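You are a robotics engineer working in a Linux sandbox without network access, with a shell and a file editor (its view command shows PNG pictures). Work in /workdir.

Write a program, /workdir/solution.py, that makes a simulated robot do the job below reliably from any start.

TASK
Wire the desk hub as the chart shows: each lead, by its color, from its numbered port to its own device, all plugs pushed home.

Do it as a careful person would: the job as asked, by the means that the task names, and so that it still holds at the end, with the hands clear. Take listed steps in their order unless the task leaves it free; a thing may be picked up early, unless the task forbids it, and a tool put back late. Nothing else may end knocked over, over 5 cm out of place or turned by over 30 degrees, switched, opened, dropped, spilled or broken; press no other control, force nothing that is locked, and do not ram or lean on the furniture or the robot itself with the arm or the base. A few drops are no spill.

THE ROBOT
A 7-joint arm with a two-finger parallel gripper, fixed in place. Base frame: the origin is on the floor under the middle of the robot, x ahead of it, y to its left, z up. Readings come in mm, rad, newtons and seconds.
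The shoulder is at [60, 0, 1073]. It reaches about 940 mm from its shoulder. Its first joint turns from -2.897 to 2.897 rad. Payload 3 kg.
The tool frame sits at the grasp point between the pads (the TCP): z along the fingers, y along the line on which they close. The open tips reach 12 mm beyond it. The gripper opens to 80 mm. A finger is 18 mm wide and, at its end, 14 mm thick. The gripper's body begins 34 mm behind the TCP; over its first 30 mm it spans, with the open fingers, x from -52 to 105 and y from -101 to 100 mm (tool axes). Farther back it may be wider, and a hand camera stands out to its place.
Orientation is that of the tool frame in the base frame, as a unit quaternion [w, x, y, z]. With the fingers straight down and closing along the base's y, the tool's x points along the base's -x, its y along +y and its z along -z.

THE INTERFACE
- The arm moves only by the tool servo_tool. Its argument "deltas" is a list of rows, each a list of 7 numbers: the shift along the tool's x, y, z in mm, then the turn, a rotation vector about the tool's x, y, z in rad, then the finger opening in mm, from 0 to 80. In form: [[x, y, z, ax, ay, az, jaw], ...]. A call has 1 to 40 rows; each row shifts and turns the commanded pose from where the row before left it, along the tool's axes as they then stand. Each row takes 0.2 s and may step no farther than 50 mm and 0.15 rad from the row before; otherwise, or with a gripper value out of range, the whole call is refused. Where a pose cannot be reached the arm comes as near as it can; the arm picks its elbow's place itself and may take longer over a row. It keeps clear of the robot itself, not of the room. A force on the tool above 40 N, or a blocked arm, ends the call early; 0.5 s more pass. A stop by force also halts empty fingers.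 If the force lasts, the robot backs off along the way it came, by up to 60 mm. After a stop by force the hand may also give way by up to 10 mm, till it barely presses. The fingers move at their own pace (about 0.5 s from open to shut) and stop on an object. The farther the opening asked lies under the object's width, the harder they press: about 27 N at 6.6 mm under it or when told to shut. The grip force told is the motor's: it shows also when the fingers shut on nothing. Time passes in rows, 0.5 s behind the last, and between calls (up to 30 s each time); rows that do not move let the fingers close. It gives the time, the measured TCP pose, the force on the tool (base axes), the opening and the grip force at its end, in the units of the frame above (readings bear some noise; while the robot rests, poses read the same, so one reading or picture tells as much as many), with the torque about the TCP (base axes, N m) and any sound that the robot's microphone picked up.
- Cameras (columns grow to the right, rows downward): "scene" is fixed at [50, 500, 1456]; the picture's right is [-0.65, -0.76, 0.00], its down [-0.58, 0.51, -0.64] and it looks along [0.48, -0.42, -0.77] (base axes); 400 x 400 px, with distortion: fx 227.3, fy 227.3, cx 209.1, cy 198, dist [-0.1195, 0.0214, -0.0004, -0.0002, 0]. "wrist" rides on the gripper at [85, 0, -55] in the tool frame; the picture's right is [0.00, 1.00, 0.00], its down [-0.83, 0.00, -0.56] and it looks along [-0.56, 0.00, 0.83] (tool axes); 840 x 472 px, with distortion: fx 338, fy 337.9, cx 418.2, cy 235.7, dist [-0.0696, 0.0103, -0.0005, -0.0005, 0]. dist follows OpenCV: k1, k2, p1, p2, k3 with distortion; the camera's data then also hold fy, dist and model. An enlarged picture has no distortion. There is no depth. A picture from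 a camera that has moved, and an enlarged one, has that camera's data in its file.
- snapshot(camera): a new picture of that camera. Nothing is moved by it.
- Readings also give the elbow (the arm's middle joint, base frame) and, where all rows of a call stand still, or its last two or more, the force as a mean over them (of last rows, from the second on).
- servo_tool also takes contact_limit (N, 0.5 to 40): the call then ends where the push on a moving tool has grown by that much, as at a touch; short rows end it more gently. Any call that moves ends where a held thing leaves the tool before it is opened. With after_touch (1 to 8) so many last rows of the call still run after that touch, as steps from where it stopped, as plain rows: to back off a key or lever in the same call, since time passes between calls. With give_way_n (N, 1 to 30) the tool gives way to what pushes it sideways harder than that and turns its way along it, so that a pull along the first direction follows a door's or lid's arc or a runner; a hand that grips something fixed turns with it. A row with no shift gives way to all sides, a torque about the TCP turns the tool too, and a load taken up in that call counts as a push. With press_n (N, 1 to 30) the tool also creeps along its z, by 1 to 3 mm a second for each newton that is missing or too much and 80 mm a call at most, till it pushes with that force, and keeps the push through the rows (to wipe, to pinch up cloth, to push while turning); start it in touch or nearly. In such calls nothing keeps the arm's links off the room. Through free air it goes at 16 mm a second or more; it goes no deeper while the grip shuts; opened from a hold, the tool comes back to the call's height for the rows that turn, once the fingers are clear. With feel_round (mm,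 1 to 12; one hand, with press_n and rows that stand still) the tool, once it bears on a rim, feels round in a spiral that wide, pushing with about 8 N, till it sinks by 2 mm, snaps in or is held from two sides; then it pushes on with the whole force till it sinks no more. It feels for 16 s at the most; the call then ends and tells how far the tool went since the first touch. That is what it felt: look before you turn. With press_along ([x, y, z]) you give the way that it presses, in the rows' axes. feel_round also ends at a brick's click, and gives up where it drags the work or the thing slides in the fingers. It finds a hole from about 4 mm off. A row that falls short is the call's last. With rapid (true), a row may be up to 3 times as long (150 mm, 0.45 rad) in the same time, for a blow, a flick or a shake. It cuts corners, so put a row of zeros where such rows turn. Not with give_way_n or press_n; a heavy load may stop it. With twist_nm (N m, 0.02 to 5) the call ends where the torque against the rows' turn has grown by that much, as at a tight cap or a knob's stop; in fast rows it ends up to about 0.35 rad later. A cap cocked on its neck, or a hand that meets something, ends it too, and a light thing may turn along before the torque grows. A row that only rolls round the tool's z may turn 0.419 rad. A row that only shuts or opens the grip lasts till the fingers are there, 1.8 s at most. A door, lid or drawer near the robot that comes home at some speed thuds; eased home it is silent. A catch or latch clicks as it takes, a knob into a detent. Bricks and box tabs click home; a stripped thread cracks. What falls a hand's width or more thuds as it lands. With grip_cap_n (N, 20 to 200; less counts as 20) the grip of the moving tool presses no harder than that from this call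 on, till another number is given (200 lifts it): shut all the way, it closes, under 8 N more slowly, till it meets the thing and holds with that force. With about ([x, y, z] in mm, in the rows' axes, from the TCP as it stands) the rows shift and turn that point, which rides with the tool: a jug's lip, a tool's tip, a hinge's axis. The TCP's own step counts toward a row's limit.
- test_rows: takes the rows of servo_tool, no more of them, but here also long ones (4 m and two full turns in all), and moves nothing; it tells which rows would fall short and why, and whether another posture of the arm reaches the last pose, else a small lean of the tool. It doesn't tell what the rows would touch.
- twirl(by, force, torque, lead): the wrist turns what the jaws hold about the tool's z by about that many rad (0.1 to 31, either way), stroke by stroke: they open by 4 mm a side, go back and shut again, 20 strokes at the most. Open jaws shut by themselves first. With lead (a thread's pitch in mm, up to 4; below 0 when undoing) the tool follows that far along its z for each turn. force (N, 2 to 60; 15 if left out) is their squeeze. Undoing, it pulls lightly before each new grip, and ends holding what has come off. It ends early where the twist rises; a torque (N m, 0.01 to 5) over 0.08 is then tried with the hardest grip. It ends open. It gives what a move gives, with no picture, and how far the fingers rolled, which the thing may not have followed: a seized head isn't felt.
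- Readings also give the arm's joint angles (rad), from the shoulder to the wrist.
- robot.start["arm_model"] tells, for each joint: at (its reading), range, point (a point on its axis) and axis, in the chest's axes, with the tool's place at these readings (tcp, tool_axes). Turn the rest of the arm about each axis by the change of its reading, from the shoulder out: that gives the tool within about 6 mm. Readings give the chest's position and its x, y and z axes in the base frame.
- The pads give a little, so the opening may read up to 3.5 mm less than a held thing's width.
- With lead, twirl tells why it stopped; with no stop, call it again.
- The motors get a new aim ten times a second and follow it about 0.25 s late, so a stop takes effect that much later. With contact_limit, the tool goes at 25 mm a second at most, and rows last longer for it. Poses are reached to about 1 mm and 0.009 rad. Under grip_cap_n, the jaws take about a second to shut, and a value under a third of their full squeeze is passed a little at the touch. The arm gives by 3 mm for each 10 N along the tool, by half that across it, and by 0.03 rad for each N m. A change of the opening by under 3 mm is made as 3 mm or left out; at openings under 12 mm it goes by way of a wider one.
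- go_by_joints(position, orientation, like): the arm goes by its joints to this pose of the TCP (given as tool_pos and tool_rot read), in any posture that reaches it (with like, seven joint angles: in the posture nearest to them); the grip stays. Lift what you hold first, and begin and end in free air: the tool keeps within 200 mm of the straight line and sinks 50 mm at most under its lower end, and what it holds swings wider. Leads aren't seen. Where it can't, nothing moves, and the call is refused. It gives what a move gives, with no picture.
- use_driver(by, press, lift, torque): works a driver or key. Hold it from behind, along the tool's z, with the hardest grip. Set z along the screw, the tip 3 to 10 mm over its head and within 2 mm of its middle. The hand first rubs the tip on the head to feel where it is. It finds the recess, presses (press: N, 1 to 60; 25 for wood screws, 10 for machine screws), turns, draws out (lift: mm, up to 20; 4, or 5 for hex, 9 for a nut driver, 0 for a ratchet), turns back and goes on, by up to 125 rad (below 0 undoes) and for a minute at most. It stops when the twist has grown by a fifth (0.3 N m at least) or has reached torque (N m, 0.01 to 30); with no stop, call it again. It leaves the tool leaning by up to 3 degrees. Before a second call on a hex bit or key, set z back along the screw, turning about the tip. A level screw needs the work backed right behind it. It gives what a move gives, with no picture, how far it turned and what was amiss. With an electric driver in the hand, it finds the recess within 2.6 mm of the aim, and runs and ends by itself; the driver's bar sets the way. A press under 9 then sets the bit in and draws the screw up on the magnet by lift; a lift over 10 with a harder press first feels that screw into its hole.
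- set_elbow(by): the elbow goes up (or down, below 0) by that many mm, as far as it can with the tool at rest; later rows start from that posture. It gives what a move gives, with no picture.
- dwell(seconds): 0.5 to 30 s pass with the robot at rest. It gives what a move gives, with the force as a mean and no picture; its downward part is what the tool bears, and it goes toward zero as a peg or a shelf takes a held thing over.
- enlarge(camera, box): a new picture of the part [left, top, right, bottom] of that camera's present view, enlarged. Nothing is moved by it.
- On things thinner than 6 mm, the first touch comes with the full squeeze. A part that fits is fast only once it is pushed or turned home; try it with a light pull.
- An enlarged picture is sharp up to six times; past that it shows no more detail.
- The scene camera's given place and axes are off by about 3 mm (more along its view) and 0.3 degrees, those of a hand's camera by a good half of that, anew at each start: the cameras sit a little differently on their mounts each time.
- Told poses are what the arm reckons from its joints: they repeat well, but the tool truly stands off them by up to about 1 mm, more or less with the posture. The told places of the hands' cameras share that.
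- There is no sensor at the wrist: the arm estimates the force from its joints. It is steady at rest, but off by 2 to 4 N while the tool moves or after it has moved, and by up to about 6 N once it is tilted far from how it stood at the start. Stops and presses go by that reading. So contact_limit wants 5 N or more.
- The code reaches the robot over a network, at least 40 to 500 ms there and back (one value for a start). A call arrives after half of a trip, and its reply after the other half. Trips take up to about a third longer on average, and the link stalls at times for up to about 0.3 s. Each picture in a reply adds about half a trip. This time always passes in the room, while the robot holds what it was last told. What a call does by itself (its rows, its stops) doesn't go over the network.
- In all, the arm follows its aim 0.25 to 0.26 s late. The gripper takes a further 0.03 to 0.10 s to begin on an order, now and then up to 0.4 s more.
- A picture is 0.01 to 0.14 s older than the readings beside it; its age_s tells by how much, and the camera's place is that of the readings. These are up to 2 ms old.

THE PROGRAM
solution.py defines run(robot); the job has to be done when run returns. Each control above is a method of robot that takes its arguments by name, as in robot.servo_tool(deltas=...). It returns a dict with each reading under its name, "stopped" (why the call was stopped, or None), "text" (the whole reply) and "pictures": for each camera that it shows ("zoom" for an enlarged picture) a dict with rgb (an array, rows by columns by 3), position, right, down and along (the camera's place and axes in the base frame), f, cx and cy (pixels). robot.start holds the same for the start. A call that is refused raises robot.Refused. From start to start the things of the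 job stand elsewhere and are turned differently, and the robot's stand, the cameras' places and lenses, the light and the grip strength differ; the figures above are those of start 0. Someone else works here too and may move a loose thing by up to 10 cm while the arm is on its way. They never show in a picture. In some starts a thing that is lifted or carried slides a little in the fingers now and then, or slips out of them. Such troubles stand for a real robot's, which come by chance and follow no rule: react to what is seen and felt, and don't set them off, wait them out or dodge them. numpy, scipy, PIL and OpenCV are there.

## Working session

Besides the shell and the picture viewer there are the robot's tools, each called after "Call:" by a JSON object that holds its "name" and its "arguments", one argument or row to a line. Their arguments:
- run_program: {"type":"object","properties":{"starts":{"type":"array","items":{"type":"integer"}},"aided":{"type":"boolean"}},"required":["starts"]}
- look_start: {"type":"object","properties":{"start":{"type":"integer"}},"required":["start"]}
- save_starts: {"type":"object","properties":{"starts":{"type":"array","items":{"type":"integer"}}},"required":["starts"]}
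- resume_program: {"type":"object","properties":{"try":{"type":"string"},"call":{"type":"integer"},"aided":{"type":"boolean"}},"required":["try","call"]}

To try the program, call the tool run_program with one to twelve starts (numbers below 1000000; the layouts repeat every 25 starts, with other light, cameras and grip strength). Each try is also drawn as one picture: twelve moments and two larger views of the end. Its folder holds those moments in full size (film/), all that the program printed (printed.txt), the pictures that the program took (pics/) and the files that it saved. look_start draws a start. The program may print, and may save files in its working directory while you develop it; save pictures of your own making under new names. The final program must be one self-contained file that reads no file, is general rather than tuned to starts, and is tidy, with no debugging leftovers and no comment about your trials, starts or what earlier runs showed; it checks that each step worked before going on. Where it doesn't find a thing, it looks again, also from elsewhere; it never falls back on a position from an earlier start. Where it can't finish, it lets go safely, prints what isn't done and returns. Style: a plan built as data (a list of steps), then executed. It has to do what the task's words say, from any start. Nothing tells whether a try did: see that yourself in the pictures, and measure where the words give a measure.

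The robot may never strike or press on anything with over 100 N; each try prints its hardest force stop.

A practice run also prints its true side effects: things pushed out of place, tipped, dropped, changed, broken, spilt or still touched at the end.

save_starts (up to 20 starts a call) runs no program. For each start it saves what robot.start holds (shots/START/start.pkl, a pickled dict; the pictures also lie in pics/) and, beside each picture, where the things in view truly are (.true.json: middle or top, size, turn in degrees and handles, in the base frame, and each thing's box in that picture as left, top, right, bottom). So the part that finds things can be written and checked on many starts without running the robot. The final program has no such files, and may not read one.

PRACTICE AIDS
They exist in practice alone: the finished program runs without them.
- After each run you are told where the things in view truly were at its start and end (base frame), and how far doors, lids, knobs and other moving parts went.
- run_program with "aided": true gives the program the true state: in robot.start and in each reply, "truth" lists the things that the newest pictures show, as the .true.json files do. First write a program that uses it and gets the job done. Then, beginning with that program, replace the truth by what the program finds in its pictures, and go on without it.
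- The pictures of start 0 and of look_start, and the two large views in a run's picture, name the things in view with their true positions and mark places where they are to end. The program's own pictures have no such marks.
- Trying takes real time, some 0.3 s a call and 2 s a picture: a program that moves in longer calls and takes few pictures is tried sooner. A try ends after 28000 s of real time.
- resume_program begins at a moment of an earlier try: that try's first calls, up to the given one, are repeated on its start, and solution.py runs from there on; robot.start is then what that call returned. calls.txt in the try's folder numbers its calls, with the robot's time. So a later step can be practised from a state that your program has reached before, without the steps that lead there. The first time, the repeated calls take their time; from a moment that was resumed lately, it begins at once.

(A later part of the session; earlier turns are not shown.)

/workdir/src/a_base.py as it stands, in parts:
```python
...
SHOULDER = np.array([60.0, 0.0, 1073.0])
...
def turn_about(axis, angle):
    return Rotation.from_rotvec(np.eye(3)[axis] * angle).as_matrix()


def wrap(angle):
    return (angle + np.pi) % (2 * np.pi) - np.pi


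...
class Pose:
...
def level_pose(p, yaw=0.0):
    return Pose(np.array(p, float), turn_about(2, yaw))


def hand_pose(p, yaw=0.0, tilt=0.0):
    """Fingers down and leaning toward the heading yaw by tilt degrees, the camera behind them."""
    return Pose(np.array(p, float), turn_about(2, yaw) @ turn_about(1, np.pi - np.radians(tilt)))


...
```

Call:
{"name": "run_program", "arguments": {
  "starts": [0,1,3,6,7,8,12,13,16,17,18,22],
  "aided": true
}}

```text
start 0: the program ran to its end; ended at 22 s after 22 calls; force stops 0; side effects: none; picture: runs/008_start0/film.png
truly, at the start (base frame, mm): red lead middle [448.0, 278.0, 743.0]; red wide plug middle [567.0, 308.0, 745.0], turned -63.0 degrees; red small plug middle [538.0, 361.0, 745.0], turned -63.0 degrees; yellow lead middle [272.0, 464.0, 742.0]; yellow wide plug middle [396.0, 464.0, 745.0], turned -76.0 degrees; yellow small plug middle [380.0, 522.0, 745.0], turned -76.0 degrees; white lead middle [370.0, 258.0, 743.0]; white wide plug middle [459.0, 344.0, 746.0], turned -32.0 degrees; white small plug middle [408.0, 376.0, 745.0], turned -32.0 degrees; green lead middle [700.0, 22.0, 742.0]; green wide plug middle [800.0, 102.0, 745.0], turned -81.0 degrees; green small plug middle [808.0, 42.0, 745.0], turned -81.0 degrees; orange lead middle [615.0, 176.0, 742.0]; orange wide plug middle [647.0, 295.0, 745.0], turned -29.0 degrees; orange small plug middle [699.0, 265.0, 745.0], turned -29.0 degrees; blue lead middle [616.0, 36.0, 742.0]
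truly, at the end (base frame, mm): red lead middle [448.0, 278.0, 743.0]; red wide plug middle [567.0, 308.0, 745.0], turned -63.0 degrees; red small plug middle [538.0, 361.0, 745.0], turned -63.0 degrees; yellow lead middle [272.0, 464.0, 742.0]; yellow wide plug middle [396.0, 464.0, 745.0], turned -76.0 degrees; yellow small plug middle [380.0, 522.0, 745.0], turned -76.0 degrees; white lead middle [370.0, 258.0, 743.0]; white wide plug middle [459.0, 344.0, 746.0], turned -32.0 degrees; white small plug middle [408.0, 376.0, 745.0], turned -32.0 degrees; green lead middle [700.0, 22.0, 742.0]; orange lead middle [615.0, 176.0, 742.0]; orange wide plug middle [647.0, 295.0, 745.0], turned -29.0 degrees; orange small plug middle [699.0, 265.0, 745.0], turned -29.0 degrees; blue lead middle [616.0, 36.0, 742.0]; blue wide plug middle [680.0, 142.0, 745.0], turned -45.0 degrees; wiring chart middle [713.0, 507.0, 912.0], turned -48.0 degrees
25 0.27200842
[646.33461987 352.01985748 740.        ] 43.5
True [0.799, -0.34, -0.297, 2.67, 0.557, 0.141, -0.803]
True [0.916, 0.391, -0.347, 2.251, 0.819, 0.248, -0.916]
True [1.56, 0.41, -0.534, 2.318, 0.588, 0.159, -0.225]
True [0.499, 0.646, -0.398, 1.808, 0.838, 0.578, -1.232]
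FAN 30 every row is in reach
FAN 33 every row is in reach
True [0.532, 0.672, -0.674, 1.688, 0.403, 1.004, -1.033]
True [0.805, 0.593, -0.632, 1.81, 0.365, 0.946, -0.742]
True [1.194, 0.103, -0.738, 2.393, 0.063, 0.756, -0.351]
True [1.349, 0.335, -0.56, 2.149, 0.246, 0.812, -0.131]
True [1.562, 0.133, -0.429, 2.36, 0.126, 0.745, 0.281]

start 1: the program ran to its end; ended at 28 s after 20 calls; force stops 0; side effects: none; picture: runs/008_start1/film.png
truly, at the start (base frame, mm): red lead middle [451.0, 287.0, 742.0]; red wide plug middle [568.0, 327.0, 745.0], turned -57.0 degrees; red small plug middle [535.0, 376.0, 745.0], turned -57.0 degrees; yellow lead middle [282.0, 380.0, 742.0]; yellow wide plug middle [393.0, 435.0, 745.0], turned -49.0 degrees; yellow small plug middle [353.0, 480.0, 745.0], turned -49.0 degrees; white lead middle [411.0, 170.0, 740.0]; white wide plug middle [518.0, 235.0, 745.0], turned -43.0 degrees; white small plug middle [472.0, 277.0, 746.0], turned -47.0 degrees; green lead middle [711.0, -43.0, 742.0]; green wide plug middle [752.0, 73.0, 745.0], turned -34.0 degrees; green small plug middle [801.0, 39.0, 745.0], turned -34.0 degrees; orange lead middle [598.0, 144.0, 742.0]; orange wide plug middle [620.0, 265.0, 745.0], turned -23.0 degrees; orange small plug middle [671.0, 241.0, 745.0], turned -34.0 degrees; blue lead middle [645.0, 135.0, 744.0]
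truly, at the end (base frame, mm): red lead middle [451.0, 287.0, 742.0]; red wide plug middle [568.0, 327.0, 745.0], turned -57.0 degrees; red small plug middle [535.0, 376.0, 745.0], turned -57.0 degrees; yellow lead middle [282.0, 380.0, 742.0]; yellow wide plug middle [393.0, 435.0, 745.0], turned -49.0 degrees; yellow small plug middle [353.0, 480.0, 745.0], turned -49.0 degrees; white lead middle [411.0, 170.0, 740.0]; white wide plug middle [518.0, 235.0, 745.0], turned -43.0 degrees; white small plug middle [472.0, 277.0, 746.0], turned -47.0 degrees; green lead middle [711.0, -43.0, 742.0]; green wide plug middle [752.0, 73.0, 745.0], turned -34.0 degrees; green small plug middle [801.0, 39.0, 745.0], turned -34.0 degrees; orange lead middle [598.0, 144.0, 742.0]; orange wide plug middle [620.0, 265.0, 745.0], turned -23.0 degrees; orange small plug middle [671.0, 241.0, 745.0], turned -34.0 degrees; blue lead middle [645.0, 135.0, 744.0]
[681.29948168 385.2198709  740.        ] 48.00000000000001
True [1.518, -0.354, -1.091, 2.529, -0.037, 0.145, -0.461]
True [2.864, -0.635, -2.403, 2.077, -0.777, 0.337, 0.164]
True [2.861, -0.981, -1.913, 2.126, -1.532, 0.792, 1.014]
True [2.466, -1.285, -1.948, 1.478, -1.159, 0.897, -0.185]
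FAN 30 would fall short: row 1 (row 1: joint 1, 2 at its end (1 is at the shoulder); short by 11.0 mm and 0.017 rad; no clear posture reaches the last pose from here)
FAN 33 would fall short: row 1 (row 1: joint 1, 2 at its end (1 is at the shoulder); short by 5.0 mm and 0.0 rad; another posture of the arm reaches the last pose)
True [2.485, -1.141, -1.998, 1.279, -1.051, 1.407, -0.374]
True [2.627, -1.112, -1.962, 1.463, -1.058, 1.361, -0.059]
True [2.311, -0.899, -1.723, 2.128, -1.0, 1.215, 0.269]
True [2.817, -0.956, -1.852, 1.939, -0.991, 1.216, 0.55]
True [2.861, -0.991, -1.669, 2.21, -1.056, 1.218, 0.944]

start 3: the program ran to its end; ended at 27 s after 20 calls; force stops 0; side effects: none; picture: runs/008_start3/film.png
truly, at the start (base frame, mm): red lead middle [180.0, 414.0, 743.0]; red wide plug middle [238.0, 527.0, 745.0], turned -19.0 degrees; red small plug middle [181.0, 530.0, 745.0], turned -17.0 degrees; yellow lead middle [-22.0, 460.0, 742.0]; yellow wide plug middle [12.0, 579.0, 745.0], turned -2.0 degrees; yellow small plug middle [-48.0, 580.0, 745.0], turned -2.0 degrees; white lead middle [109.0, 437.0, 742.0]; white wide plug middle [112.0, 562.0, 745.0], turned 11.0 degrees; white small plug middle [54.0, 547.0, 745.0], turned 13.0 degrees; green lead middle [608.0, 419.0, 742.0]; green wide plug middle [539.0, 521.0, 745.0], turned 20.0 degrees; green small plug middle [596.0, 540.0, 745.0], turned 20.0 degrees; orange lead middle [323.0, 395.0, 742.0]; orange wide plug middle [281.0, 511.0, 745.0], turned 6.0 degrees; orange small plug middle [341.0, 516.0, 745.0], turned 6.0 degrees; blue lead middle [422.0, 483.0, 742.0]
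truly, at the end (base frame, mm): red lead middle [180.0, 414.0, 743.0]; red wide plug middle [238.0, 527.0, 745.0], turned -19.0 degrees; red small plug middle [181.0, 530.0, 745.0], turned -17.0 degrees; yellow lead middle [-22.0, 460.0, 742.0]; yellow wide plug middle [12.0, 579.0, 745.0], turned -2.0 degrees; yellow small plug middle [-48.0, 580.0, 745.0], turned -2.0 degrees; white lead middle [109.0, 437.0, 742.0]; white wide plug middle [112.0, 562.0, 745.0], turned 11.0 degrees; white small plug middle [54.0, 547.0, 745.0], turned 13.0 degrees; green lead middle [608.0, 419.0, 742.0]; green wide plug middle [539.0, 521.0, 745.0], turned 20.0 degrees; green small plug middle [596.0, 540.0, 745.0], turned 20.0 degrees; orange lead middle [323.0, 395.0, 742.0]; orange wide plug middle [281.0, 511.0, 745.0], turned 6.0 degrees; orange small plug middle [341.0, 516.0, 745.0], turned 6.0 degrees; blue lead middle [422.0, 483.0, 742.0]
[260.39560465 653.77975684 740.        ] 91.5
True [2.157, -0.581, -1.131, 2.627, -0.559, 0.216, -0.15]
True [1.943, 0.483, -0.684, 2.194, 1.108, 0.428, -1.225]
True [2.409, 0.386, -0.627, 2.377, 0.892, 0.164, -0.599]
True [1.379, 0.791, -0.616, 1.653, 1.009, 0.761, -1.37]
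FAN 30 every row is in reach
FAN 33 every row is in reach
True [1.339, 0.876, -0.845, 1.473, 0.611, 1.14, -1.203]
True [1.688, 0.766, -0.857, 1.696, 0.588, 1.044, -0.965]
True [2.377, 0.286, -1.227, 2.36, 0.332, 0.787, -0.688]
True [2.445, 0.412, -0.949, 2.201, 0.447, 0.84, -0.4]
True [2.539, 0.031, -0.693, 2.492, 0.059, 0.71, 0.202]

start 6: the program ran to its end; ended at 43 s after 26 calls; force stops 0; side effects: none; picture: runs/008_start6/film.png
truly, at the start (base frame, mm): red lead middle [325.0, 460.0, 742.0]; red wide plug middle [359.0, 579.0, 745.0], turned -2.0 degrees; red small plug middle [299.0, 580.0, 745.0], turned -2.0 degrees; yellow lead middle [77.0, 313.0, 742.0]; yellow wide plug middle [121.0, 428.0, 745.0], turned -7.0 degrees; yellow small plug middle [61.0, 434.0, 745.0], turned -7.0 degrees; white lead middle [234.0, 338.0, 742.0]; white wide plug middle [221.0, 461.0, 745.0], turned 20.0 degrees; white small plug middle [164.0, 441.0, 745.0], turned 20.0 degrees; green lead middle [580.0, 309.0, 743.0]; green wide plug middle [613.0, 423.0, 746.0], turned -33.0 degrees; green small plug middle [667.0, 400.0, 745.0], turned -31.0 degrees; orange lead middle [422.0, 349.0, 742.0]; orange wide plug middle [374.0, 463.0, 745.0], turned 9.0 degrees; orange small plug middle [434.0, 471.0, 745.0], turned 9.0 degrees; blue lead middle [532.0, 401.0, 743.0]
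truly, at the end (base frame, mm): red lead middle [325.0, 460.0, 742.0]; red wide plug middle [359.0, 579.0, 745.0], turned -2.0 degrees; red small plug middle [299.0, 580.0, 745.0], turned -2.0 degrees; yellow lead middle [77.0, 313.0, 742.0]; yellow wide plug middle [121.0, 428.0, 745.0], turned -7.0 degrees; yellow small plug middle [61.0, 434.0, 745.0], turned -7.0 degrees; white lead middle [234.0, 338.0, 742.0]; white wide plug middle [221.0, 461.0, 745.0], turned 20.0 degrees; white small plug middle [164.0, 441.0, 745.0], turned 20.0 degrees; green lead middle [580.0, 309.0, 743.0]; green wide plug middle [613.0, 423.0, 746.0], turned -33.0 degrees; orange lead middle [422.0, 349.0, 742.0]; orange wide plug middle [374.0, 463.0, 745.0], turned 9.0 degrees; orange small plug middle [434.0, 471.0, 745.0], turned 9.0 degrees; blue lead middle [532.0, 401.0, 743.0]; blue wide plug middle [481.0, 515.0, 745.0], turned 10.0 degrees
25 0.035633326
70 0.048372984
-20 0.29060888
[363.11621384 600.46774279 740.        ] 92.99999999999999
True [1.243, -0.267, -0.367, 2.503, 0.826, 0.501, -1.424]
True [1.367, 0.387, -0.325, 2.208, 0.883, 0.394, -1.34]
True [1.765, 0.183, -0.183, 2.573, 0.846, 0.056, -0.873]
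True [0.998, 0.846, -0.391, 1.431, 0.796, 0.824, -1.393]
FAN 30 would fall short: row 1 (row 1: the arm is stretched; short by 27.0 mm and 0.035 rad; no clear posture reaches the last pose from here)
FAN 33 would fall short: row 1 (row 1: the arm is stretched; short by 24.0 mm and 0.035 rad; no clear posture reaches the last pose from here)
True [0.934, 1.002, -0.613, 1.073, 0.456, 1.243, -1.229]
True [1.312, 0.747, -0.632, 1.571, 0.41, 1.031, -1.045]
True [1.768, 0.185, -0.859, 2.335, 0.119, 0.754, -0.799]
True [1.997, 0.19, -0.698, 2.356, 0.14, 0.726, -0.428]
True [2.152, -0.218, -0.572, 2.738, -0.195, 0.682, 0.133]

start 7: the program ran to its end; ended at 40 s after 26 calls; force stops 0; side effects: none; picture: runs/008_start7/film.png
truly, at the start (base frame, mm): red lead middle [240.0, 510.0, 742.0]; red wide plug middle [290.0, 629.0, 745.0], turned 12.0 degrees; red small plug middle [231.0, 616.0, 745.0], turned 12.0 degrees; yellow lead middle [-29.0, 503.0, 742.0]; yellow wide plug middle [13.0, 620.0, 745.0], turned -5.0 degrees; yellow small plug middle [-47.0, 624.0, 745.0], turned -5.0 degrees; white lead middle [28.0, 427.0, 742.0]; white wide plug middle [123.0, 505.0, 745.0], turned -37.0 degrees; white small plug middle [75.0, 541.0, 745.0], turned -37.0 degrees; green lead middle [579.0, 451.0, 742.0]; green wide plug middle [552.0, 572.0, 745.0], turned -1.0 degrees; green small plug middle [612.0, 569.0, 745.0], turned -1.0 degrees; orange lead middle [282.0, 437.0, 742.0]; orange wide plug middle [291.0, 560.0, 745.0], turned -18.0 degrees; orange small plug middle [347.0, 540.0, 745.0], turned -18.0 degrees; blue lead middle [423.0, 511.0, 742.0]
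truly, at the end (base frame, mm): red lead middle [240.0, 510.0, 742.0]; red wide plug middle [290.0, 629.0, 745.0], turned 12.0 degrees; red small plug middle [231.0, 616.0, 745.0], turned 12.0 degrees; yellow lead middle [-29.0, 503.0, 742.0]; yellow wide plug middle [13.0, 620.0, 745.0], turned -5.0 degrees; yellow small plug middle [-47.0, 624.0, 745.0], turned -5.0 degrees; white lead middle [28.0, 427.0, 742.0]; white wide plug middle [123.0, 505.0, 745.0], turned -37.0 degrees; white small plug middle [75.0, 541.0, 745.0], turned -37.0 degrees; green lead middle [579.0, 451.0, 742.0]; green wide plug middle [552.0, 572.0, 745.0], turned -1.0 degrees; green small plug middle [612.0, 569.0, 745.0], turned -1.0 degrees; orange lead middle [282.0, 437.0, 742.0]; orange wide plug middle [291.0, 560.0, 745.0], turned -18.0 degrees; orange small plug middle [347.0, 540.0, 745.0], turned -18.0 degrees; blue lead middle [423.0, 511.0, 742.0]
25 0.08438063
70 0.050421953
-20 0.313087
[257.5 656.  740. ] 89.99999999999999
True [1.791, -0.375, -0.62, 2.651, 0.354, 0.169, -0.77]
True [2.079, 0.543, -0.813, 2.187, 1.203, 0.468, -1.237]
True [2.361, 0.386, -0.588, 2.36, 0.777, 0.166, -0.469]
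True [1.328, 0.742, -0.531, 1.691, 0.939, 0.696, -1.321]
FAN 30 every row is in reach
FAN 33 every row is in reach
True [1.307, 0.803, -0.766, 1.532, 0.52, 1.094, -1.141]
True [1.641, 0.703, -0.777, 1.726, 0.504, 1.011, -0.89]
True [2.218, 0.188, -1.051, 2.368, 0.188, 0.768, -0.545]
True [2.342, 0.377, -0.834, 2.187, 0.377, 0.822, -0.312]
True [2.475, 0.068, -0.616, 2.452, 0.096, 0.716, 0.213]

start 8: the program ran to its end; ended at 34 s after 26 calls; force stops 0; side effects: none; picture: runs/008_start8/film.png
truly, at the start (base frame, mm): red lead middle [205.0, -377.0, 744.0]; red wide plug middle [250.0, -484.0, 745.0], turned -149.0 degrees; red small plug middle [301.0, -452.0, 745.0], turned -149.0 degrees; yellow lead middle [417.0, -214.0, 742.0]; yellow wide plug middle [455.0, -332.0, 745.0], turned -148.0 degrees; yellow small plug middle [505.0, -299.0, 745.0], turned -148.0 degrees; white lead middle [110.0, -354.0, 742.0]; white wide plug middle [212.0, -424.0, 745.0], turned -111.0 degrees; white small plug middle [233.0, -368.0, 745.0], turned -111.0 degrees; orange lead middle [161.0, -473.0, 742.0]; orange wide plug middle [252.0, -562.0, 745.0], turned -158.0 degrees; blue lead middle [56.0, -591.0, 744.0]; wiring chart middle [437.0, -672.0, 912.0], turned -129.0 degrees
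truly, at the end (base frame, mm): red lead middle [205.0, -377.0, 744.0]; red wide plug middle [250.0, -484.0, 745.0], turned -149.0 degrees; red small plug middle [301.0, -452.0, 745.0], turned -149.0 degrees; yellow lead middle [417.0, -214.0, 742.0]; yellow wide plug middle [455.0, -332.0, 745.0], turned -148.0 degrees; yellow small plug middle [505.0, -299.0, 745.0], turned -148.0 degrees; white lead middle [110.0, -354.0, 742.0]; white wide plug middle [212.0, -424.0, 745.0], turned -111.0 degrees; white small plug middle [233.0, -368.0, 745.0], turned -111.0 degrees; orange lead middle [161.0, -473.0, 742.0]; orange wide plug middle [252.0, -562.0, 745.0], turned -158.0 degrees; orange small plug middle [196.0, -583.0, 745.0], turned -158.0 degrees; blue lead middle [56.0, -591.0, 744.0]; blue wide plug middle [175.0, -627.0, 745.0], turned -121.0 degrees
25 0.0072956085
70 0.03416443
-20 0.25925493
[ 276.33461987 -577.01985748  740.        ] -43.50000000000001
True [-1.522, -0.461, 0.073, 2.693, 0.993, 0.546, -1.461]
True [-1.367, 0.239, 0.12, 2.443, 0.738, 0.204, -1.204]
True [-0.696, 0.108, 0.003, 2.728, 0.525, -0.052, -0.463]
True [-1.637, 0.602, 0.0, 1.808, 0.517, 0.56, -1.295]
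FAN 30 every row is in reach
FAN 33 every row is in reach
True [-1.559, 0.653, -0.288, 1.566, 0.117, 0.995, -1.101]
True [-1.325, 0.461, -0.232, 1.897, 0.054, 0.86, -0.813]
True [-1.169, -0.045, -0.244, 2.55, -0.101, 0.705, -0.574]
True [-0.93, 0.033, -0.049, 2.515, -0.031, 0.681, -0.195]
True [-0.775, -0.264, 0.201, 2.815, 0.108, 0.674, 0.089]

start 12: the program ran to its end; ended at 24 s after 22 calls; force stops 0; side effects: none; picture: runs/008_start12/film.png
truly, at the start (base frame, mm): red lead middle [551.0, 293.0, 742.0]; red wide plug middle [649.0, 367.0, 745.0], turned -40.0 degrees; red small plug middle [602.0, 405.0, 745.0], turned -38.0 degrees; yellow lead middle [315.0, 495.0, 742.0]; yellow wide plug middle [416.0, 566.0, 745.0], turned -41.0 degrees; yellow small plug middle [370.0, 604.0, 745.0], turned -41.0 degrees; white lead middle [381.0, 286.0, 742.0]; white wide plug middle [486.0, 352.0, 745.0], turned -44.0 degrees; white small plug middle [443.0, 393.0, 745.0], turned -44.0 degrees; green lead middle [753.0, 30.0, 742.0]; green wide plug middle [804.0, 143.0, 745.0], turned -40.0 degrees; orange lead middle [541.0, 203.0, 744.0]; orange wide plug middle [610.0, 302.0, 747.0], turned -54.0 degrees; orange small plug middle [654.0, 259.0, 745.0], turned -50.0 degrees; blue lead middle [674.0, 82.0, 742.0]; blue wide plug middle [669.0, 205.0, 745.0], turned -11.0 degrees
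truly, at the end (base frame, mm): red lead middle [551.0, 293.0, 742.0]; red wide plug middle [649.0, 367.0, 745.0], turned -40.0 degrees; red small plug middle [602.0, 405.0, 745.0], turned -38.0 degrees; yellow lead middle [315.0, 495.0, 742.0]; yellow wide plug middle [416.0, 566.0, 745.0], turned -41.0 degrees; yellow small plug middle [370.0, 604.0, 745.0], turned -41.0 degrees; white lead middle [381.0, 286.0, 742.0]; white wide plug middle [486.0, 352.0, 745.0], turned -44.0 degrees; white small plug middle [443.0, 393.0, 745.0], turned -44.0 degrees; green lead middle [753.0, 30.0, 742.0]; orange lead middle [541.0, 203.0, 744.0]; orange wide plug middle [610.0, 302.0, 747.0], turned -54.0 degrees; orange small plug middle [654.0, 259.0, 745.0], turned -50.0 degrees; blue lead middle [674.0, 82.0, 742.0]
[677.01985748 381.33461987 740.        ] 46.49999999999999
True [1.426, -0.337, -0.988, 2.555, 0.017, 0.129, -0.461]
True [2.857, -0.62, -2.403, 2.101, -0.787, 0.328, 0.204]
True [2.855, -1.021, -1.887, 2.119, -1.559, 0.843, 1.047]
True [2.419, -1.281, -1.93, 1.541, -1.203, 0.89, -0.127]
FAN 30 every row is in reach
FAN 33 every row is in reach
True [2.417, -1.131, -1.963, 1.363, -1.063, 1.398, -0.33]
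True [2.585, -1.105, -1.937, 1.517, -1.066, 1.361, -0.016]
True [2.286, -0.923, -1.693, 2.157, -1.03, 1.225, 0.326]
True [2.812, -0.976, -1.836, 1.946, -1.014, 1.227, 0.595]
False [2.857, -1.274, -1.573, 2.178, -1.246, 1.442, 1.052]

start 13: the program ran to its end; ended at 21 s after 20 calls; force stops 0; side effects: none; picture: runs/008_start13/film.png
truly, at the start (base frame, mm): red lead middle [293.0, -356.0, 745.0]; red wide plug middle [308.0, -476.0, 745.0], turned -160.0 degrees; red small plug middle [364.0, -454.0, 745.0], turned -160.0 degrees; yellow lead middle [449.0, -167.0, 742.0]; yellow wide plug middle [501.0, -279.0, 745.0], turned -141.0 degrees; yellow small plug middle [547.0, -241.0, 745.0], turned -141.0 degrees; white lead middle [251.0, -281.0, 742.0]; white wide plug middle [345.0, -363.0, 745.0], turned -117.0 degrees; white small plug middle [372.0, -309.0, 745.0], turned -117.0 degrees; green lead middle [-87.0, -558.0, 742.0]; green wide plug middle [10.0, -634.0, 745.0], turned -142.0 degrees; green small plug middle [-38.0, -670.0, 745.0], turned -142.0 degrees; orange lead middle [153.0, -371.0, 742.0]; orange wide plug middle [229.0, -468.0, 745.0], turned -156.0 degrees; orange small plug middle [174.0, -491.0, 745.0], turned -156.0 degrees; blue lead middle [52.0, -489.0, 742.0]
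truly, at the end (base frame, mm): red lead middle [293.0, -356.0, 745.0]; red wide plug middle [308.0, -476.0, 745.0], turned -160.0 degrees; red small plug middle [364.0, -454.0, 745.0], turned -160.0 degrees; yellow lead middle [449.0, -167.0, 742.0]; yellow wide plug middle [501.0, -279.0, 745.0], turned -141.0 degrees; yellow small plug middle [547.0, -241.0, 745.0], turned -141.0 degrees; white lead middle [251.0, -281.0, 742.0]; white wide plug middle [345.0, -363.0, 745.0], turned -117.0 degrees; white small plug middle [372.0, -309.0, 745.0], turned -117.0 degrees; green lead middle [-87.0, -558.0, 742.0]; green wide plug middle [10.0, -634.0, 745.0], turned -142.0 degrees; green small plug middle [-38.0, -670.0, 745.0], turned -142.0 degrees; orange lead middle [153.0, -371.0, 742.0]; orange wide plug middle [229.0, -468.0, 745.0], turned -156.0 degrees; orange small plug middle [174.0, -491.0, 745.0], turned -156.0 degrees; blue lead middle [52.0, -489.0, 742.0]
[ 312.49642866 -540.20458146  740.        ] -45.00000000000002
True [-1.452, -0.59, 0.155, 2.805, 1.0, 0.485, -1.316]
True [-1.351, 0.197, 0.222, 2.534, 0.719, 0.113, -1.061]
True [-0.157, 0.134, -0.449, 2.721, 0.278, -0.047, -0.087]
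True [-1.669, 0.496, 0.099, 2.009, 0.489, 0.44, -1.23]
FAN 30 every row is in reach
FAN 33 every row is in reach
True [-1.562, 0.494, -0.22, 1.813, 0.042, 0.901, -1.002]
True [-1.353, 0.353, -0.133, 2.054, -0.012, 0.806, -0.682]
True [-1.206, -0.126, -0.096, 2.646, -0.087, 0.695, -0.445]
True [-0.963, 0.026, 0.105, 2.527, -0.023, 0.674, -0.051]
True [-0.803, -0.199, 0.379, 2.747, 0.155, 0.665, 0.227]

start 16: the program ran to its end; ended at 23 s after 20 calls; force stops 0; side effects: none; picture: runs/008_start16/film.png
truly, at the start (base frame, mm): red lead middle [232.0, 560.0, 745.0]; red wide plug middle [335.0, 627.0, 745.0], turned -5.0 degrees; red small plug middle [275.0, 631.0, 745.0], turned -5.0 degrees; yellow lead middle [2.0, 428.0, 742.0]; yellow wide plug middle [0.0, 552.0, 745.0], turned 15.0 degrees; yellow small plug middle [-57.0, 536.0, 745.0], turned 15.0 degrees; white lead middle [168.0, 446.0, 742.0]; white wide plug middle [184.0, 569.0, 745.0], turned 7.0 degrees; white small plug middle [124.0, 562.0, 745.0], turned 7.0 degrees; green lead middle [607.0, 397.0, 743.0]; green wide plug middle [514.0, 479.0, 746.0], turned 35.0 degrees; green small plug middle [565.0, 512.0, 745.0], turned 34.0 degrees; orange lead middle [261.0, 387.0, 742.0]; orange wide plug middle [268.0, 510.0, 745.0], turned -17.0 degrees; orange small plug middle [325.0, 492.0, 745.0], turned -17.0 degrees; blue lead middle [508.0, 461.0, 742.0]
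truly, at the end (base frame, mm): red lead middle [232.0, 560.0, 745.0]; red wide plug middle [335.0, 627.0, 745.0], turned -5.0 degrees; red small plug middle [275.0, 631.0, 745.0], turned -5.0 degrees; yellow lead middle [2.0, 428.0, 742.0]; yellow wide plug middle [0.0, 552.0, 745.0], turned 15.0 degrees; yellow small plug middle [-57.0, 536.0, 745.0], turned 15.0 degrees; white lead middle [168.0, 446.0, 742.0]; white wide plug middle [184.0, 569.0, 745.0], turned 7.0 degrees; white small plug middle [124.0, 562.0, 745.0], turned 7.0 degrees; green lead middle [607.0, 397.0, 743.0]; green wide plug middle [514.0, 479.0, 746.0], turned 35.0 degrees; green small plug middle [565.0, 512.0, 745.0], turned 34.0 degrees; orange lead middle [261.0, 387.0, 742.0]; orange wide plug middle [268.0, 510.0, 745.0], turned -17.0 degrees; orange small plug middle [325.0, 492.0, 745.0], turned -17.0 degrees; blue lead middle [508.0, 461.0, 742.0]
[262.5 651.  740. ] 89.99999999999999
True [1.904, -0.435, -0.787, 2.67, 0.089, 0.155, -0.593]
True [1.894, 0.457, -0.627, 2.213, 1.068, 0.384, -1.183]
True [2.389, 0.384, -0.614, 2.37, 0.838, 0.166, -0.529]
True [1.353, 0.754, -0.578, 1.689, 0.976, 0.723, -1.344]
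FAN 30 every row is in reach
FAN 33 every row is in reach
True [1.33, 0.833, -0.817, 1.524, 0.567, 1.112, -1.173]
True [1.663, 0.724, -0.819, 1.726, 0.541, 1.023, -0.925]
True [2.302, 0.216, -1.147, 2.375, 0.234, 0.771, -0.588]
True [2.424, 0.405, -0.925, 2.199, 0.435, 0.834, -0.36]
True [2.503, 0.051, -0.651, 2.473, 0.072, 0.712, 0.227]

start 17: the program ran to its end; ended at 32 s after 26 calls; force stops 0; side effects: none; picture: runs/008_start17/film.png
truly, at the start (base frame, mm): red lead middle [308.0, 414.0, 744.0]; red wide plug middle [297.0, 539.0, 745.0], turned 15.0 degrees; yellow lead middle [-6.0, 488.0, 742.0]; white lead middle [50.0, 494.0, 744.0]; green lead middle [554.0, 390.0, 742.0]; green wide plug middle [579.0, 511.0, 745.0], turned -26.0 degrees; green small plug middle [632.0, 483.0, 745.0], turned -26.0 degrees; orange lead middle [389.0, 504.0, 746.0]; orange wide plug middle [338.0, 613.0, 745.0], turned 12.0 degrees; orange small plug middle [397.0, 625.0, 745.0], turned 12.0 degrees; blue lead middle [386.0, 398.0, 742.0]; blue wide plug middle [435.0, 511.0, 745.0], turned -37.0 degrees; blue small plug middle [483.0, 475.0, 745.0], turned -37.0 degrees
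truly, at the end (base frame, mm): red lead middle [308.0, 414.0, 744.0]; red wide plug middle [297.0, 539.0, 745.0], turned 15.0 degrees; red small plug middle [242.0, 513.0, 745.0], turned 18.0 degrees; yellow lead middle [-6.0, 488.0, 742.0]; yellow wide plug middle [-7.0, 612.0, 745.0], turned 14.0 degrees; yellow small plug middle [-65.0, 595.0, 745.0], turned 14.0 degrees; white lead middle [50.0, 494.0, 744.0]; white wide plug middle [119.0, 586.0, 745.0], turned -18.0 degrees; white small plug middle [71.0, 625.0, 745.0], turned -18.0 degrees; green lead middle [554.0, 390.0, 742.0]; orange lead middle [389.0, 504.0, 746.0]; orange wide plug middle [338.0, 613.0, 745.0], turned 12.0 degrees; orange small plug middle [397.0, 625.0, 745.0], turned 12.0 degrees; blue lead middle [386.0, 398.0, 742.0]
25 0.06712556
70 0.035822153
-20 0.28770208
[310.61621384 657.96774279 740.        ] 92.99999999999999
True [1.759, -0.271, -0.695, 2.499, 0.658, 0.323, -1.168]
True [1.792, 0.525, -0.646, 2.103, 1.065, 0.49, -1.295]
True [2.302, 0.365, -0.623, 2.379, 0.984, 0.195, -0.82]
True [1.281, 0.932, -0.644, 1.414, 1.023, 0.89, -1.372]
FAN 30 would fall short: row 1 (row 1: the arm is stretched; short by 25.0 mm and 0.035 rad; no clear posture reaches the last pose from here)
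FAN 33 would fall short: row 1 (row 1: the arm is stretched; short by 21.0 mm and 0.035 rad; no clear posture reaches the last pose from here)
True [1.173, 1.052, -0.843, 1.134, 0.665, 1.279, -1.22]
True [1.576, 0.899, -0.88, 1.497, 0.654, 1.141, -1.049]
True [2.234, 0.452, -1.196, 2.243, 0.496, 0.864, -0.918]
True [2.393, 0.469, -1.0, 2.171, 0.499, 0.86, -0.552]
True [2.484, -0.026, -0.763, 2.546, -0.007, 0.695, 0.106]

start 18: the program ran to its end; ended at 26 s after 20 calls; force stops 0; side effects: none; picture: runs/008_start18/film.png
truly, at the start (base frame, mm): red lead middle [439.0, -66.0, 742.0]; red wide plug middle [544.0, -131.0, 745.0], turned -108.0 degrees; red small plug middle [561.0, -73.0, 745.0], turned -108.0 degrees; yellow lead middle [319.0, 41.0, 743.0]; yellow wide plug middle [436.0, 81.0, 746.0], turned -57.0 degrees; yellow small plug middle [403.0, 130.0, 745.0], turned -57.0 degrees; white lead middle [454.0, 74.0, 742.0]; white wide plug middle [577.0, 62.0, 745.0], turned -81.0 degrees; white small plug middle [568.0, 122.0, 745.0], turned -81.0 degrees; green lead middle [417.0, -416.0, 742.0]; green wide plug middle [535.0, -453.0, 745.0], turned -122.0 degrees; green small plug middle [502.0, -503.0, 745.0], turned -122.0 degrees; orange lead middle [467.0, -245.0, 742.0]; orange wide plug middle [567.0, -232.0, 745.0], turned -69.0 degrees; orange small plug middle [586.0, -289.0, 745.0], turned -70.0 degrees; blue lead middle [360.0, -293.0, 742.0]
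truly, at the end (base frame, mm): red lead middle [439.0, -66.0, 742.0]; red wide plug middle [544.0, -131.0, 745.0], turned -108.0 degrees; red small plug middle [561.0, -73.0, 745.0], turned -108.0 degrees; yellow lead middle [319.0, 41.0, 743.0]; yellow wide plug middle [436.0, 81.0, 746.0], turned -57.0 degrees; yellow small plug middle [403.0, 130.0, 745.0], turned -57.0 degrees; white lead middle [454.0, 74.0, 742.0]; white wide plug middle [577.0, 62.0, 745.0], turned -81.0 degrees; white small plug middle [568.0, 122.0, 745.0], turned -81.0 degrees; green lead middle [417.0, -416.0, 742.0]; green wide plug middle [535.0, -453.0, 745.0], turned -122.0 degrees; green small plug middle [502.0, -503.0, 745.0], turned -122.0 degrees; orange lead middle [467.0, -245.0, 742.0]; orange wide plug middle [567.0, -232.0, 745.0], turned -69.0 degrees; orange small plug middle [586.0, -289.0, 745.0], turned -70.0 degrees; blue lead middle [360.0, -293.0, 742.0]
[ 608.77975684 -160.39560465  740.        ] 1.5000000000000002
True [0.129, -0.895, -0.826, 2.944, -0.599, 0.34, -0.171]
True [1.803, -0.243, -2.276, 2.658, -0.34, 0.023, -0.201]
True [2.751, -0.12, -2.726, 2.66, -1.054, 0.052, 1.037]
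True [1.374, -0.759, -2.168, 2.103, -0.745, 0.463, -0.374]
FAN 30 every row is in reach
FAN 33 every row is in reach
True [1.333, -0.639, -2.182, 1.92, -0.703, 1.011, -0.525]
True [1.491, -0.529, -2.096, 2.138, -0.665, 0.913, -0.215]
True [0.6, -0.408, -1.11, 2.702, -0.585, 0.803, -0.037]
True [1.073, -0.038, -1.066, 2.583, -0.056, 0.667, 0.028]
True [1.148, -0.262, -0.747, 2.756, -0.229, 0.675, 0.586]

start 22: the program ran to its end; ended at 32 s after 22 calls; force stops 0; side effects: none; picture: runs/008_start22/film.png
truly, at the start (base frame, mm): red lead middle [557.0, 264.0, 742.0]; red wide plug middle [634.0, 361.0, 745.0], turned -24.0 degrees; red small plug middle [578.0, 385.0, 745.0], turned -24.0 degrees; yellow lead middle [264.0, 378.0, 742.0]; yellow wide plug middle [374.0, 433.0, 745.0], turned -49.0 degrees; yellow small plug middle [334.0, 477.0, 745.0], turned -49.0 degrees; white lead middle [406.0, 386.0, 742.0]; white wide plug middle [503.0, 462.0, 745.0], turned -38.0 degrees; white small plug middle [456.0, 499.0, 745.0], turned -38.0 degrees; green lead middle [737.0, 126.0, 743.0]; green wide plug middle [838.0, 197.0, 745.0], turned -77.0 degrees; green small plug middle [851.0, 138.0, 745.0], turned -77.0 degrees; orange lead middle [658.0, 200.0, 742.0]; orange wide plug middle [695.0, 316.0, 745.0], turned -28.0 degrees; orange small plug middle [747.0, 286.0, 745.0], turned -29.0 degrees; blue lead middle [664.0, 54.0, 742.0]
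truly, at the end (base frame, mm): red lead middle [557.0, 264.0, 742.0]; red wide plug middle [634.0, 361.0, 745.0], turned -24.0 degrees; red small plug middle [578.0, 385.0, 745.0], turned -24.0 degrees; yellow lead middle [264.0, 378.0, 742.0]; yellow wide plug middle [374.0, 433.0, 745.0], turned -49.0 degrees; yellow small plug middle [334.0, 477.0, 745.0], turned -49.0 degrees; white lead middle [406.0, 386.0, 742.0]; white wide plug middle [503.0, 462.0, 745.0], turned -38.0 degrees; white small plug middle [456.0, 499.0, 745.0], turned -38.0 degrees; green lead middle [737.0, 126.0, 743.0]; orange lead middle [658.0, 200.0, 742.0]; orange wide plug middle [695.0, 316.0, 745.0], turned -28.0 degrees; orange small plug middle [747.0, 286.0, 745.0], turned -29.0 degrees; blue lead middle [664.0, 54.0, 742.0]
25 0.23187351
[677.01985748 378.83461987 740.        ] 46.49999999999999
True [1.419, -0.34, -0.991, 2.559, -0.024, 0.129, -0.428]
True [2.861, -0.611, -2.41, 2.107, -0.775, 0.321, 0.192]
True [2.861, -0.99, -1.904, 2.129, -1.545, 0.812, 1.049]
True [2.417, -1.269, -1.943, 1.541, -1.18, 0.878, -0.143]
FAN 30 every row is in reach
FAN 33 every row is in reach
True [2.417, -1.117, -1.977, 1.368, -1.052, 1.384, -0.333]
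True [2.587, -1.096, -1.95, 1.515, -1.052, 1.353, -0.024]
True [2.283, -0.887, -1.705, 2.164, -1.0, 1.201, 0.307]
True [2.81, -0.948, -1.848, 1.957, -0.988, 1.206, 0.581]
True [2.859, -1.208, -1.592, 2.192, -1.204, 1.389, 1.045]
```

```bash
cd /workdir; ls runs; for d in runs/*; do if [ -f $d/log.pkl ] && grep -q FAN $d/printed.txt; then echo $d; grep -E "^FAN|False|^\[|^-?[0-9]+ " $d/printed.txt | cut -c1-250; fi; done
```

```text
002_start1
004_start0
005_start0
006_start0
007_start0
008_start0
008_start1
008_start12
008_start13
008_start16
008_start17
008_start18
008_start22
008_start3
008_start6
008_start7
008_start8
runs/008_start0
25 0.27200842
[646.33461987 352.01985748 740.        ] 43.5
FAN 30 every row is in reach
FAN 33 every row is in reach
runs/008_start1
[681.29948168 385.2198709  740.        ] 48.00000000000001
FAN 30 would fall short: row 1 (row 1: joint 1, 2 at its end (1 is at the shoulder); short by 11.0 mm and 0.017 rad; no clear posture reaches the last pose from here)
FAN 33 would fall short: row 1 (row 1: joint 1, 2 at its end (1 is at the shoulder); short by 5.0 mm and 0.0 rad; another posture of the arm reaches the last pose)
runs/008_start12
[677.01985748 381.33461987 740.        ] 46.49999999999999
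FAN 30 every row is in reach
FAN 33 every row is in reach
False [2.857, -1.274, -1.573, 2.178, -1.246, 1.442, 1.052]
runs/008_start13
[ 312.49642866 -540.20458146  740.        ] -45.00000000000002
FAN 30 every row is in reach
FAN 33 every row is in reach
runs/008_start16
[262.5 651.  740. ] 89.99999999999999
FAN 30 every row is in reach
FAN 33 every row is in reach
runs/008_start17
25 0.06712556
70 0.035822153
-20 0.28770208
[310.61621384 657.96774279 740.        ] 92.99999999999999
FAN 30 would fall short: row 1 (row 1: the arm is stretched; short by 25.0 mm and 0.035 rad; no clear posture reaches the last pose from here)
FAN 33 would fall short: row 1 (row 1: the arm is stretched; short by 21.0 mm and 0.035 rad; no clear posture reaches the last pose from here)
runs/008_start18
[ 608.77975684 -160.39560465  740.        ] 1.5000000000000002
FAN 30 every row is in reach
FAN 33 every row is in reach
runs/008_start22
25 0.23187351
[677.01985748 378.83461987 740.        ] 46.49999999999999
FAN 30 every row is in reach
FAN 33 every row is in reach
runs/008_start3
[260.39560465 653.77975684 740.        ] 91.5
FAN 30 every row is in reach
FAN 33 every row is in reach
runs/008_start6
25 0.035633326
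70 0.048372984
-20 0.29060888
[363.11621384 600.46774279 740.        ] 92.99999999999999
FAN 30 would fall short: row 1 (row 1: the arm is stretched; short by 27.0 mm and 0.035 rad; no clear posture reaches the last pose from here)
FAN 33 would fall short: row 1 (row 1: the arm is stretched; short by 24.0 mm and 0.035 rad; no clear posture reaches the last pose from here)
runs/008_start7
25 0.08438063
70 0.050421953
-20 0.313087
[257.5 656.  740. ] 89.99999999999999
FAN 30 every row is in reach
FAN 33 every row is in reach
runs/008_start8
25 0.0072956085
70 0.03416443
-20 0.25925493
[ 276.33461987 -577.01985748  740.        ] -43.50000000000001
FAN 30 every row is in reach
FAN 33 every row is in reach
```

```bash
cd /workdir
cat > ik.py <<'E'
import pickle
exec(open('src/a_base.py').read())
M=pickle.load(open('shots/0/start.pkl','rb'))['arm_model']
at=np.array(M['at']);P=np.array(M['point'])+[0,0,1073];A=np.array(M['axis']);A/=np.linalg.norm(A,axis=1)[:,None];rng=np.array(M['range'])
def fk(q):
    T=Pose(np.zeros(3),np.eye(3))
    for i in range(7):
        R=Rotation.from_rotvec(A[i]*(q[i]-at[i])).as_matrix(); T=T@Pose(P[i]-R@P[i],R)
    return T@Pose(np.array(M['tcp'])+[0,0,1073],np.array(M['tool_axes']).T)
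def ik(T,q0=None,w3=0.5):
    d=T.p-SHOULDER; az=np.arctan2(d[1],d[0])
    if q0 is None: q0=np.array([az,.6,0,1.6,0.2,.6,np.clip(wrap(az-T.yaw),-2,2)])
    def res(q):
        F=fk(q); return np.r_[F.p-T.p,300*Rotation.from_matrix(F.R@T.R.T).as_rotvec(),w3*q[2]]
    r=least_squares(res,q0,bounds=(rng[:,0],rng[:,1])); return r.x,np.linalg.norm(r.fun[:6])
if __name__=='__main__':
  for nm,rig in (('6',level_pose([363,600,740],np.radians(90))),('17',level_pose([311,658,740],np.radians(90))),('1',level_pose([683,382,740],np.radians(45))),('14',level_pose([609,460,740],np.radians(45)))):
    for y,tilts in((-340,(30,34)),(-252,(20,30))):
      for t in tilts:
        out=[]
        for roll in (0,8,15,22,30):
            T=rig@Pose(np.array([-20,y,36.]),turn_about(0,-np.radians(roll)))@hand_pose([0,0,10],0,t)
            q,e=ik(T); out.append(f'{roll}: j4={q[3]:.2f} e={e:.1f}')
        print(nm,y,t,' | '.join(out))
E
python3 ik.py
python3 - <<'E'
import pickle,cv2,numpy as np
ims=[]
for s in (0,3,7,8,12,18):
    D=pickle.load(open(f'runs/008_start{s}/log.pkl','rb'))
    ims.append(np.hstack([cv2.resize(cv2.rotate(D[t][0]['rgb'][:,:,::-1],1),None,fx=.58,fy=.58,interpolation=cv2.INTER_AREA) for t in('chart','front0','survey1','survey4')]))
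cv2.imwrite('view/a.png',np.vstack(ims))
E
```

```text
6 -340 30 0: j4=0.47 e=8.1 | 8: j4=0.71 e=0.0 | 15: j4=0.88 e=0.0 | 22: j4=0.98 e=0.0 | 30: j4=1.04 e=0.0
6 -340 34 0: j4=0.47 e=4.0 | 8: j4=0.76 e=0.0 | 15: j4=0.90 e=0.0 | 22: j4=0.97 e=0.0 | 30: j4=1.00 e=0.0
6 -252 20 0: j4=1.15 e=0.0 | 8: j4=1.27 e=0.0 | 15: j4=1.36 e=0.0 | 22: j4=1.42 e=0.0 | 30: j4=1.41 e=0.0
6 -252 30 0: j4=1.23 e=0.0 | 8: j4=1.32 e=0.0 | 15: j4=1.37 e=0.0 | 22: j4=1.39 e=0.0 | 30: j4=1.46 e=0.0
17 -340 30 0: j4=0.47 e=6.6 | 8: j4=0.71 e=0.0 | 15: j4=0.87 e=0.0 | 22: j4=0.96 e=0.0 | 30: j4=1.04 e=0.0
17 -340 34 0: j4=0.47 e=2.0 | 8: j4=0.77 e=0.0 | 15: j4=0.89 e=0.0 | 22: j4=0.96 e=0.0 | 30: j4=1.01 e=0.0
17 -252 20 0: j4=1.10 e=0.0 | 8: j4=1.22 e=0.0 | 15: j4=1.30 e=0.0 | 22: j4=1.35 e=0.0 | 30: j4=1.33 e=0.0
17 -252 30 0: j4=1.20 e=0.0 | 8: j4=1.29 e=0.0 | 15: j4=1.34 e=0.0 | 22: j4=1.39 e=0.0 | 30: j4=1.43 e=0.0
1 -340 30 0: j4=0.76 e=0.0 | 8: j4=0.93 e=0.0 | 15: j4=1.02 e=0.0 | 22: j4=1.09 e=0.0 | 30: j4=1.11 e=0.0
1 -340 34 0: j4=0.84 e=0.0 | 8: j4=0.96 e=0.0 | 15: j4=1.03 e=0.0 | 22: j4=1.09 e=0.0 | 30: j4=1.14 e=0.0
1 -252 20 0: j4=1.16 e=0.0 | 8: j4=1.25 e=0.0 | 15: j4=1.32 e=0.0 | 22: j4=1.34 e=0.0 | 30: j4=1.32 e=0.0
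1 -252 30 0: j4=1.26 e=0.0 | 8: j4=1.33 e=0.0 | 15: j4=1.38 e=0.0 | 22: j4=1.43 e=0.0 | 30: j4=1.45 e=0.0
14 -340 30 0: j4=1.31 e=0.0 | 8: j4=1.38 e=0.0 | 15: j4=1.43 e=0.0 | 22: j4=1.45 e=0.0 | 30: j4=1.48 e=0.0
14 -340 34 0: j4=1.33 e=0.0 | 8: j4=1.37 e=0.0 | 15: j4=1.40 e=0.0 | 22: j4=1.48 e=0.0 | 30: j4=1.41 e=0.0
14 -252 20 0: j4=1.49 e=0.0 | 8: j4=1.55 e=0.0 | 15: j4=1.58 e=0.0 | 22: j4=1.56 e=0.0 | 30: j4=1.52 e=0.0
14 -252 30 0: j4=1.54 e=0.0 | 8: j4=1.59 e=0.0 | 15: j4=1.66 e=0.0 | 22: j4=1.66 e=0.0 | 30: j4=1.62 e=0.0
```

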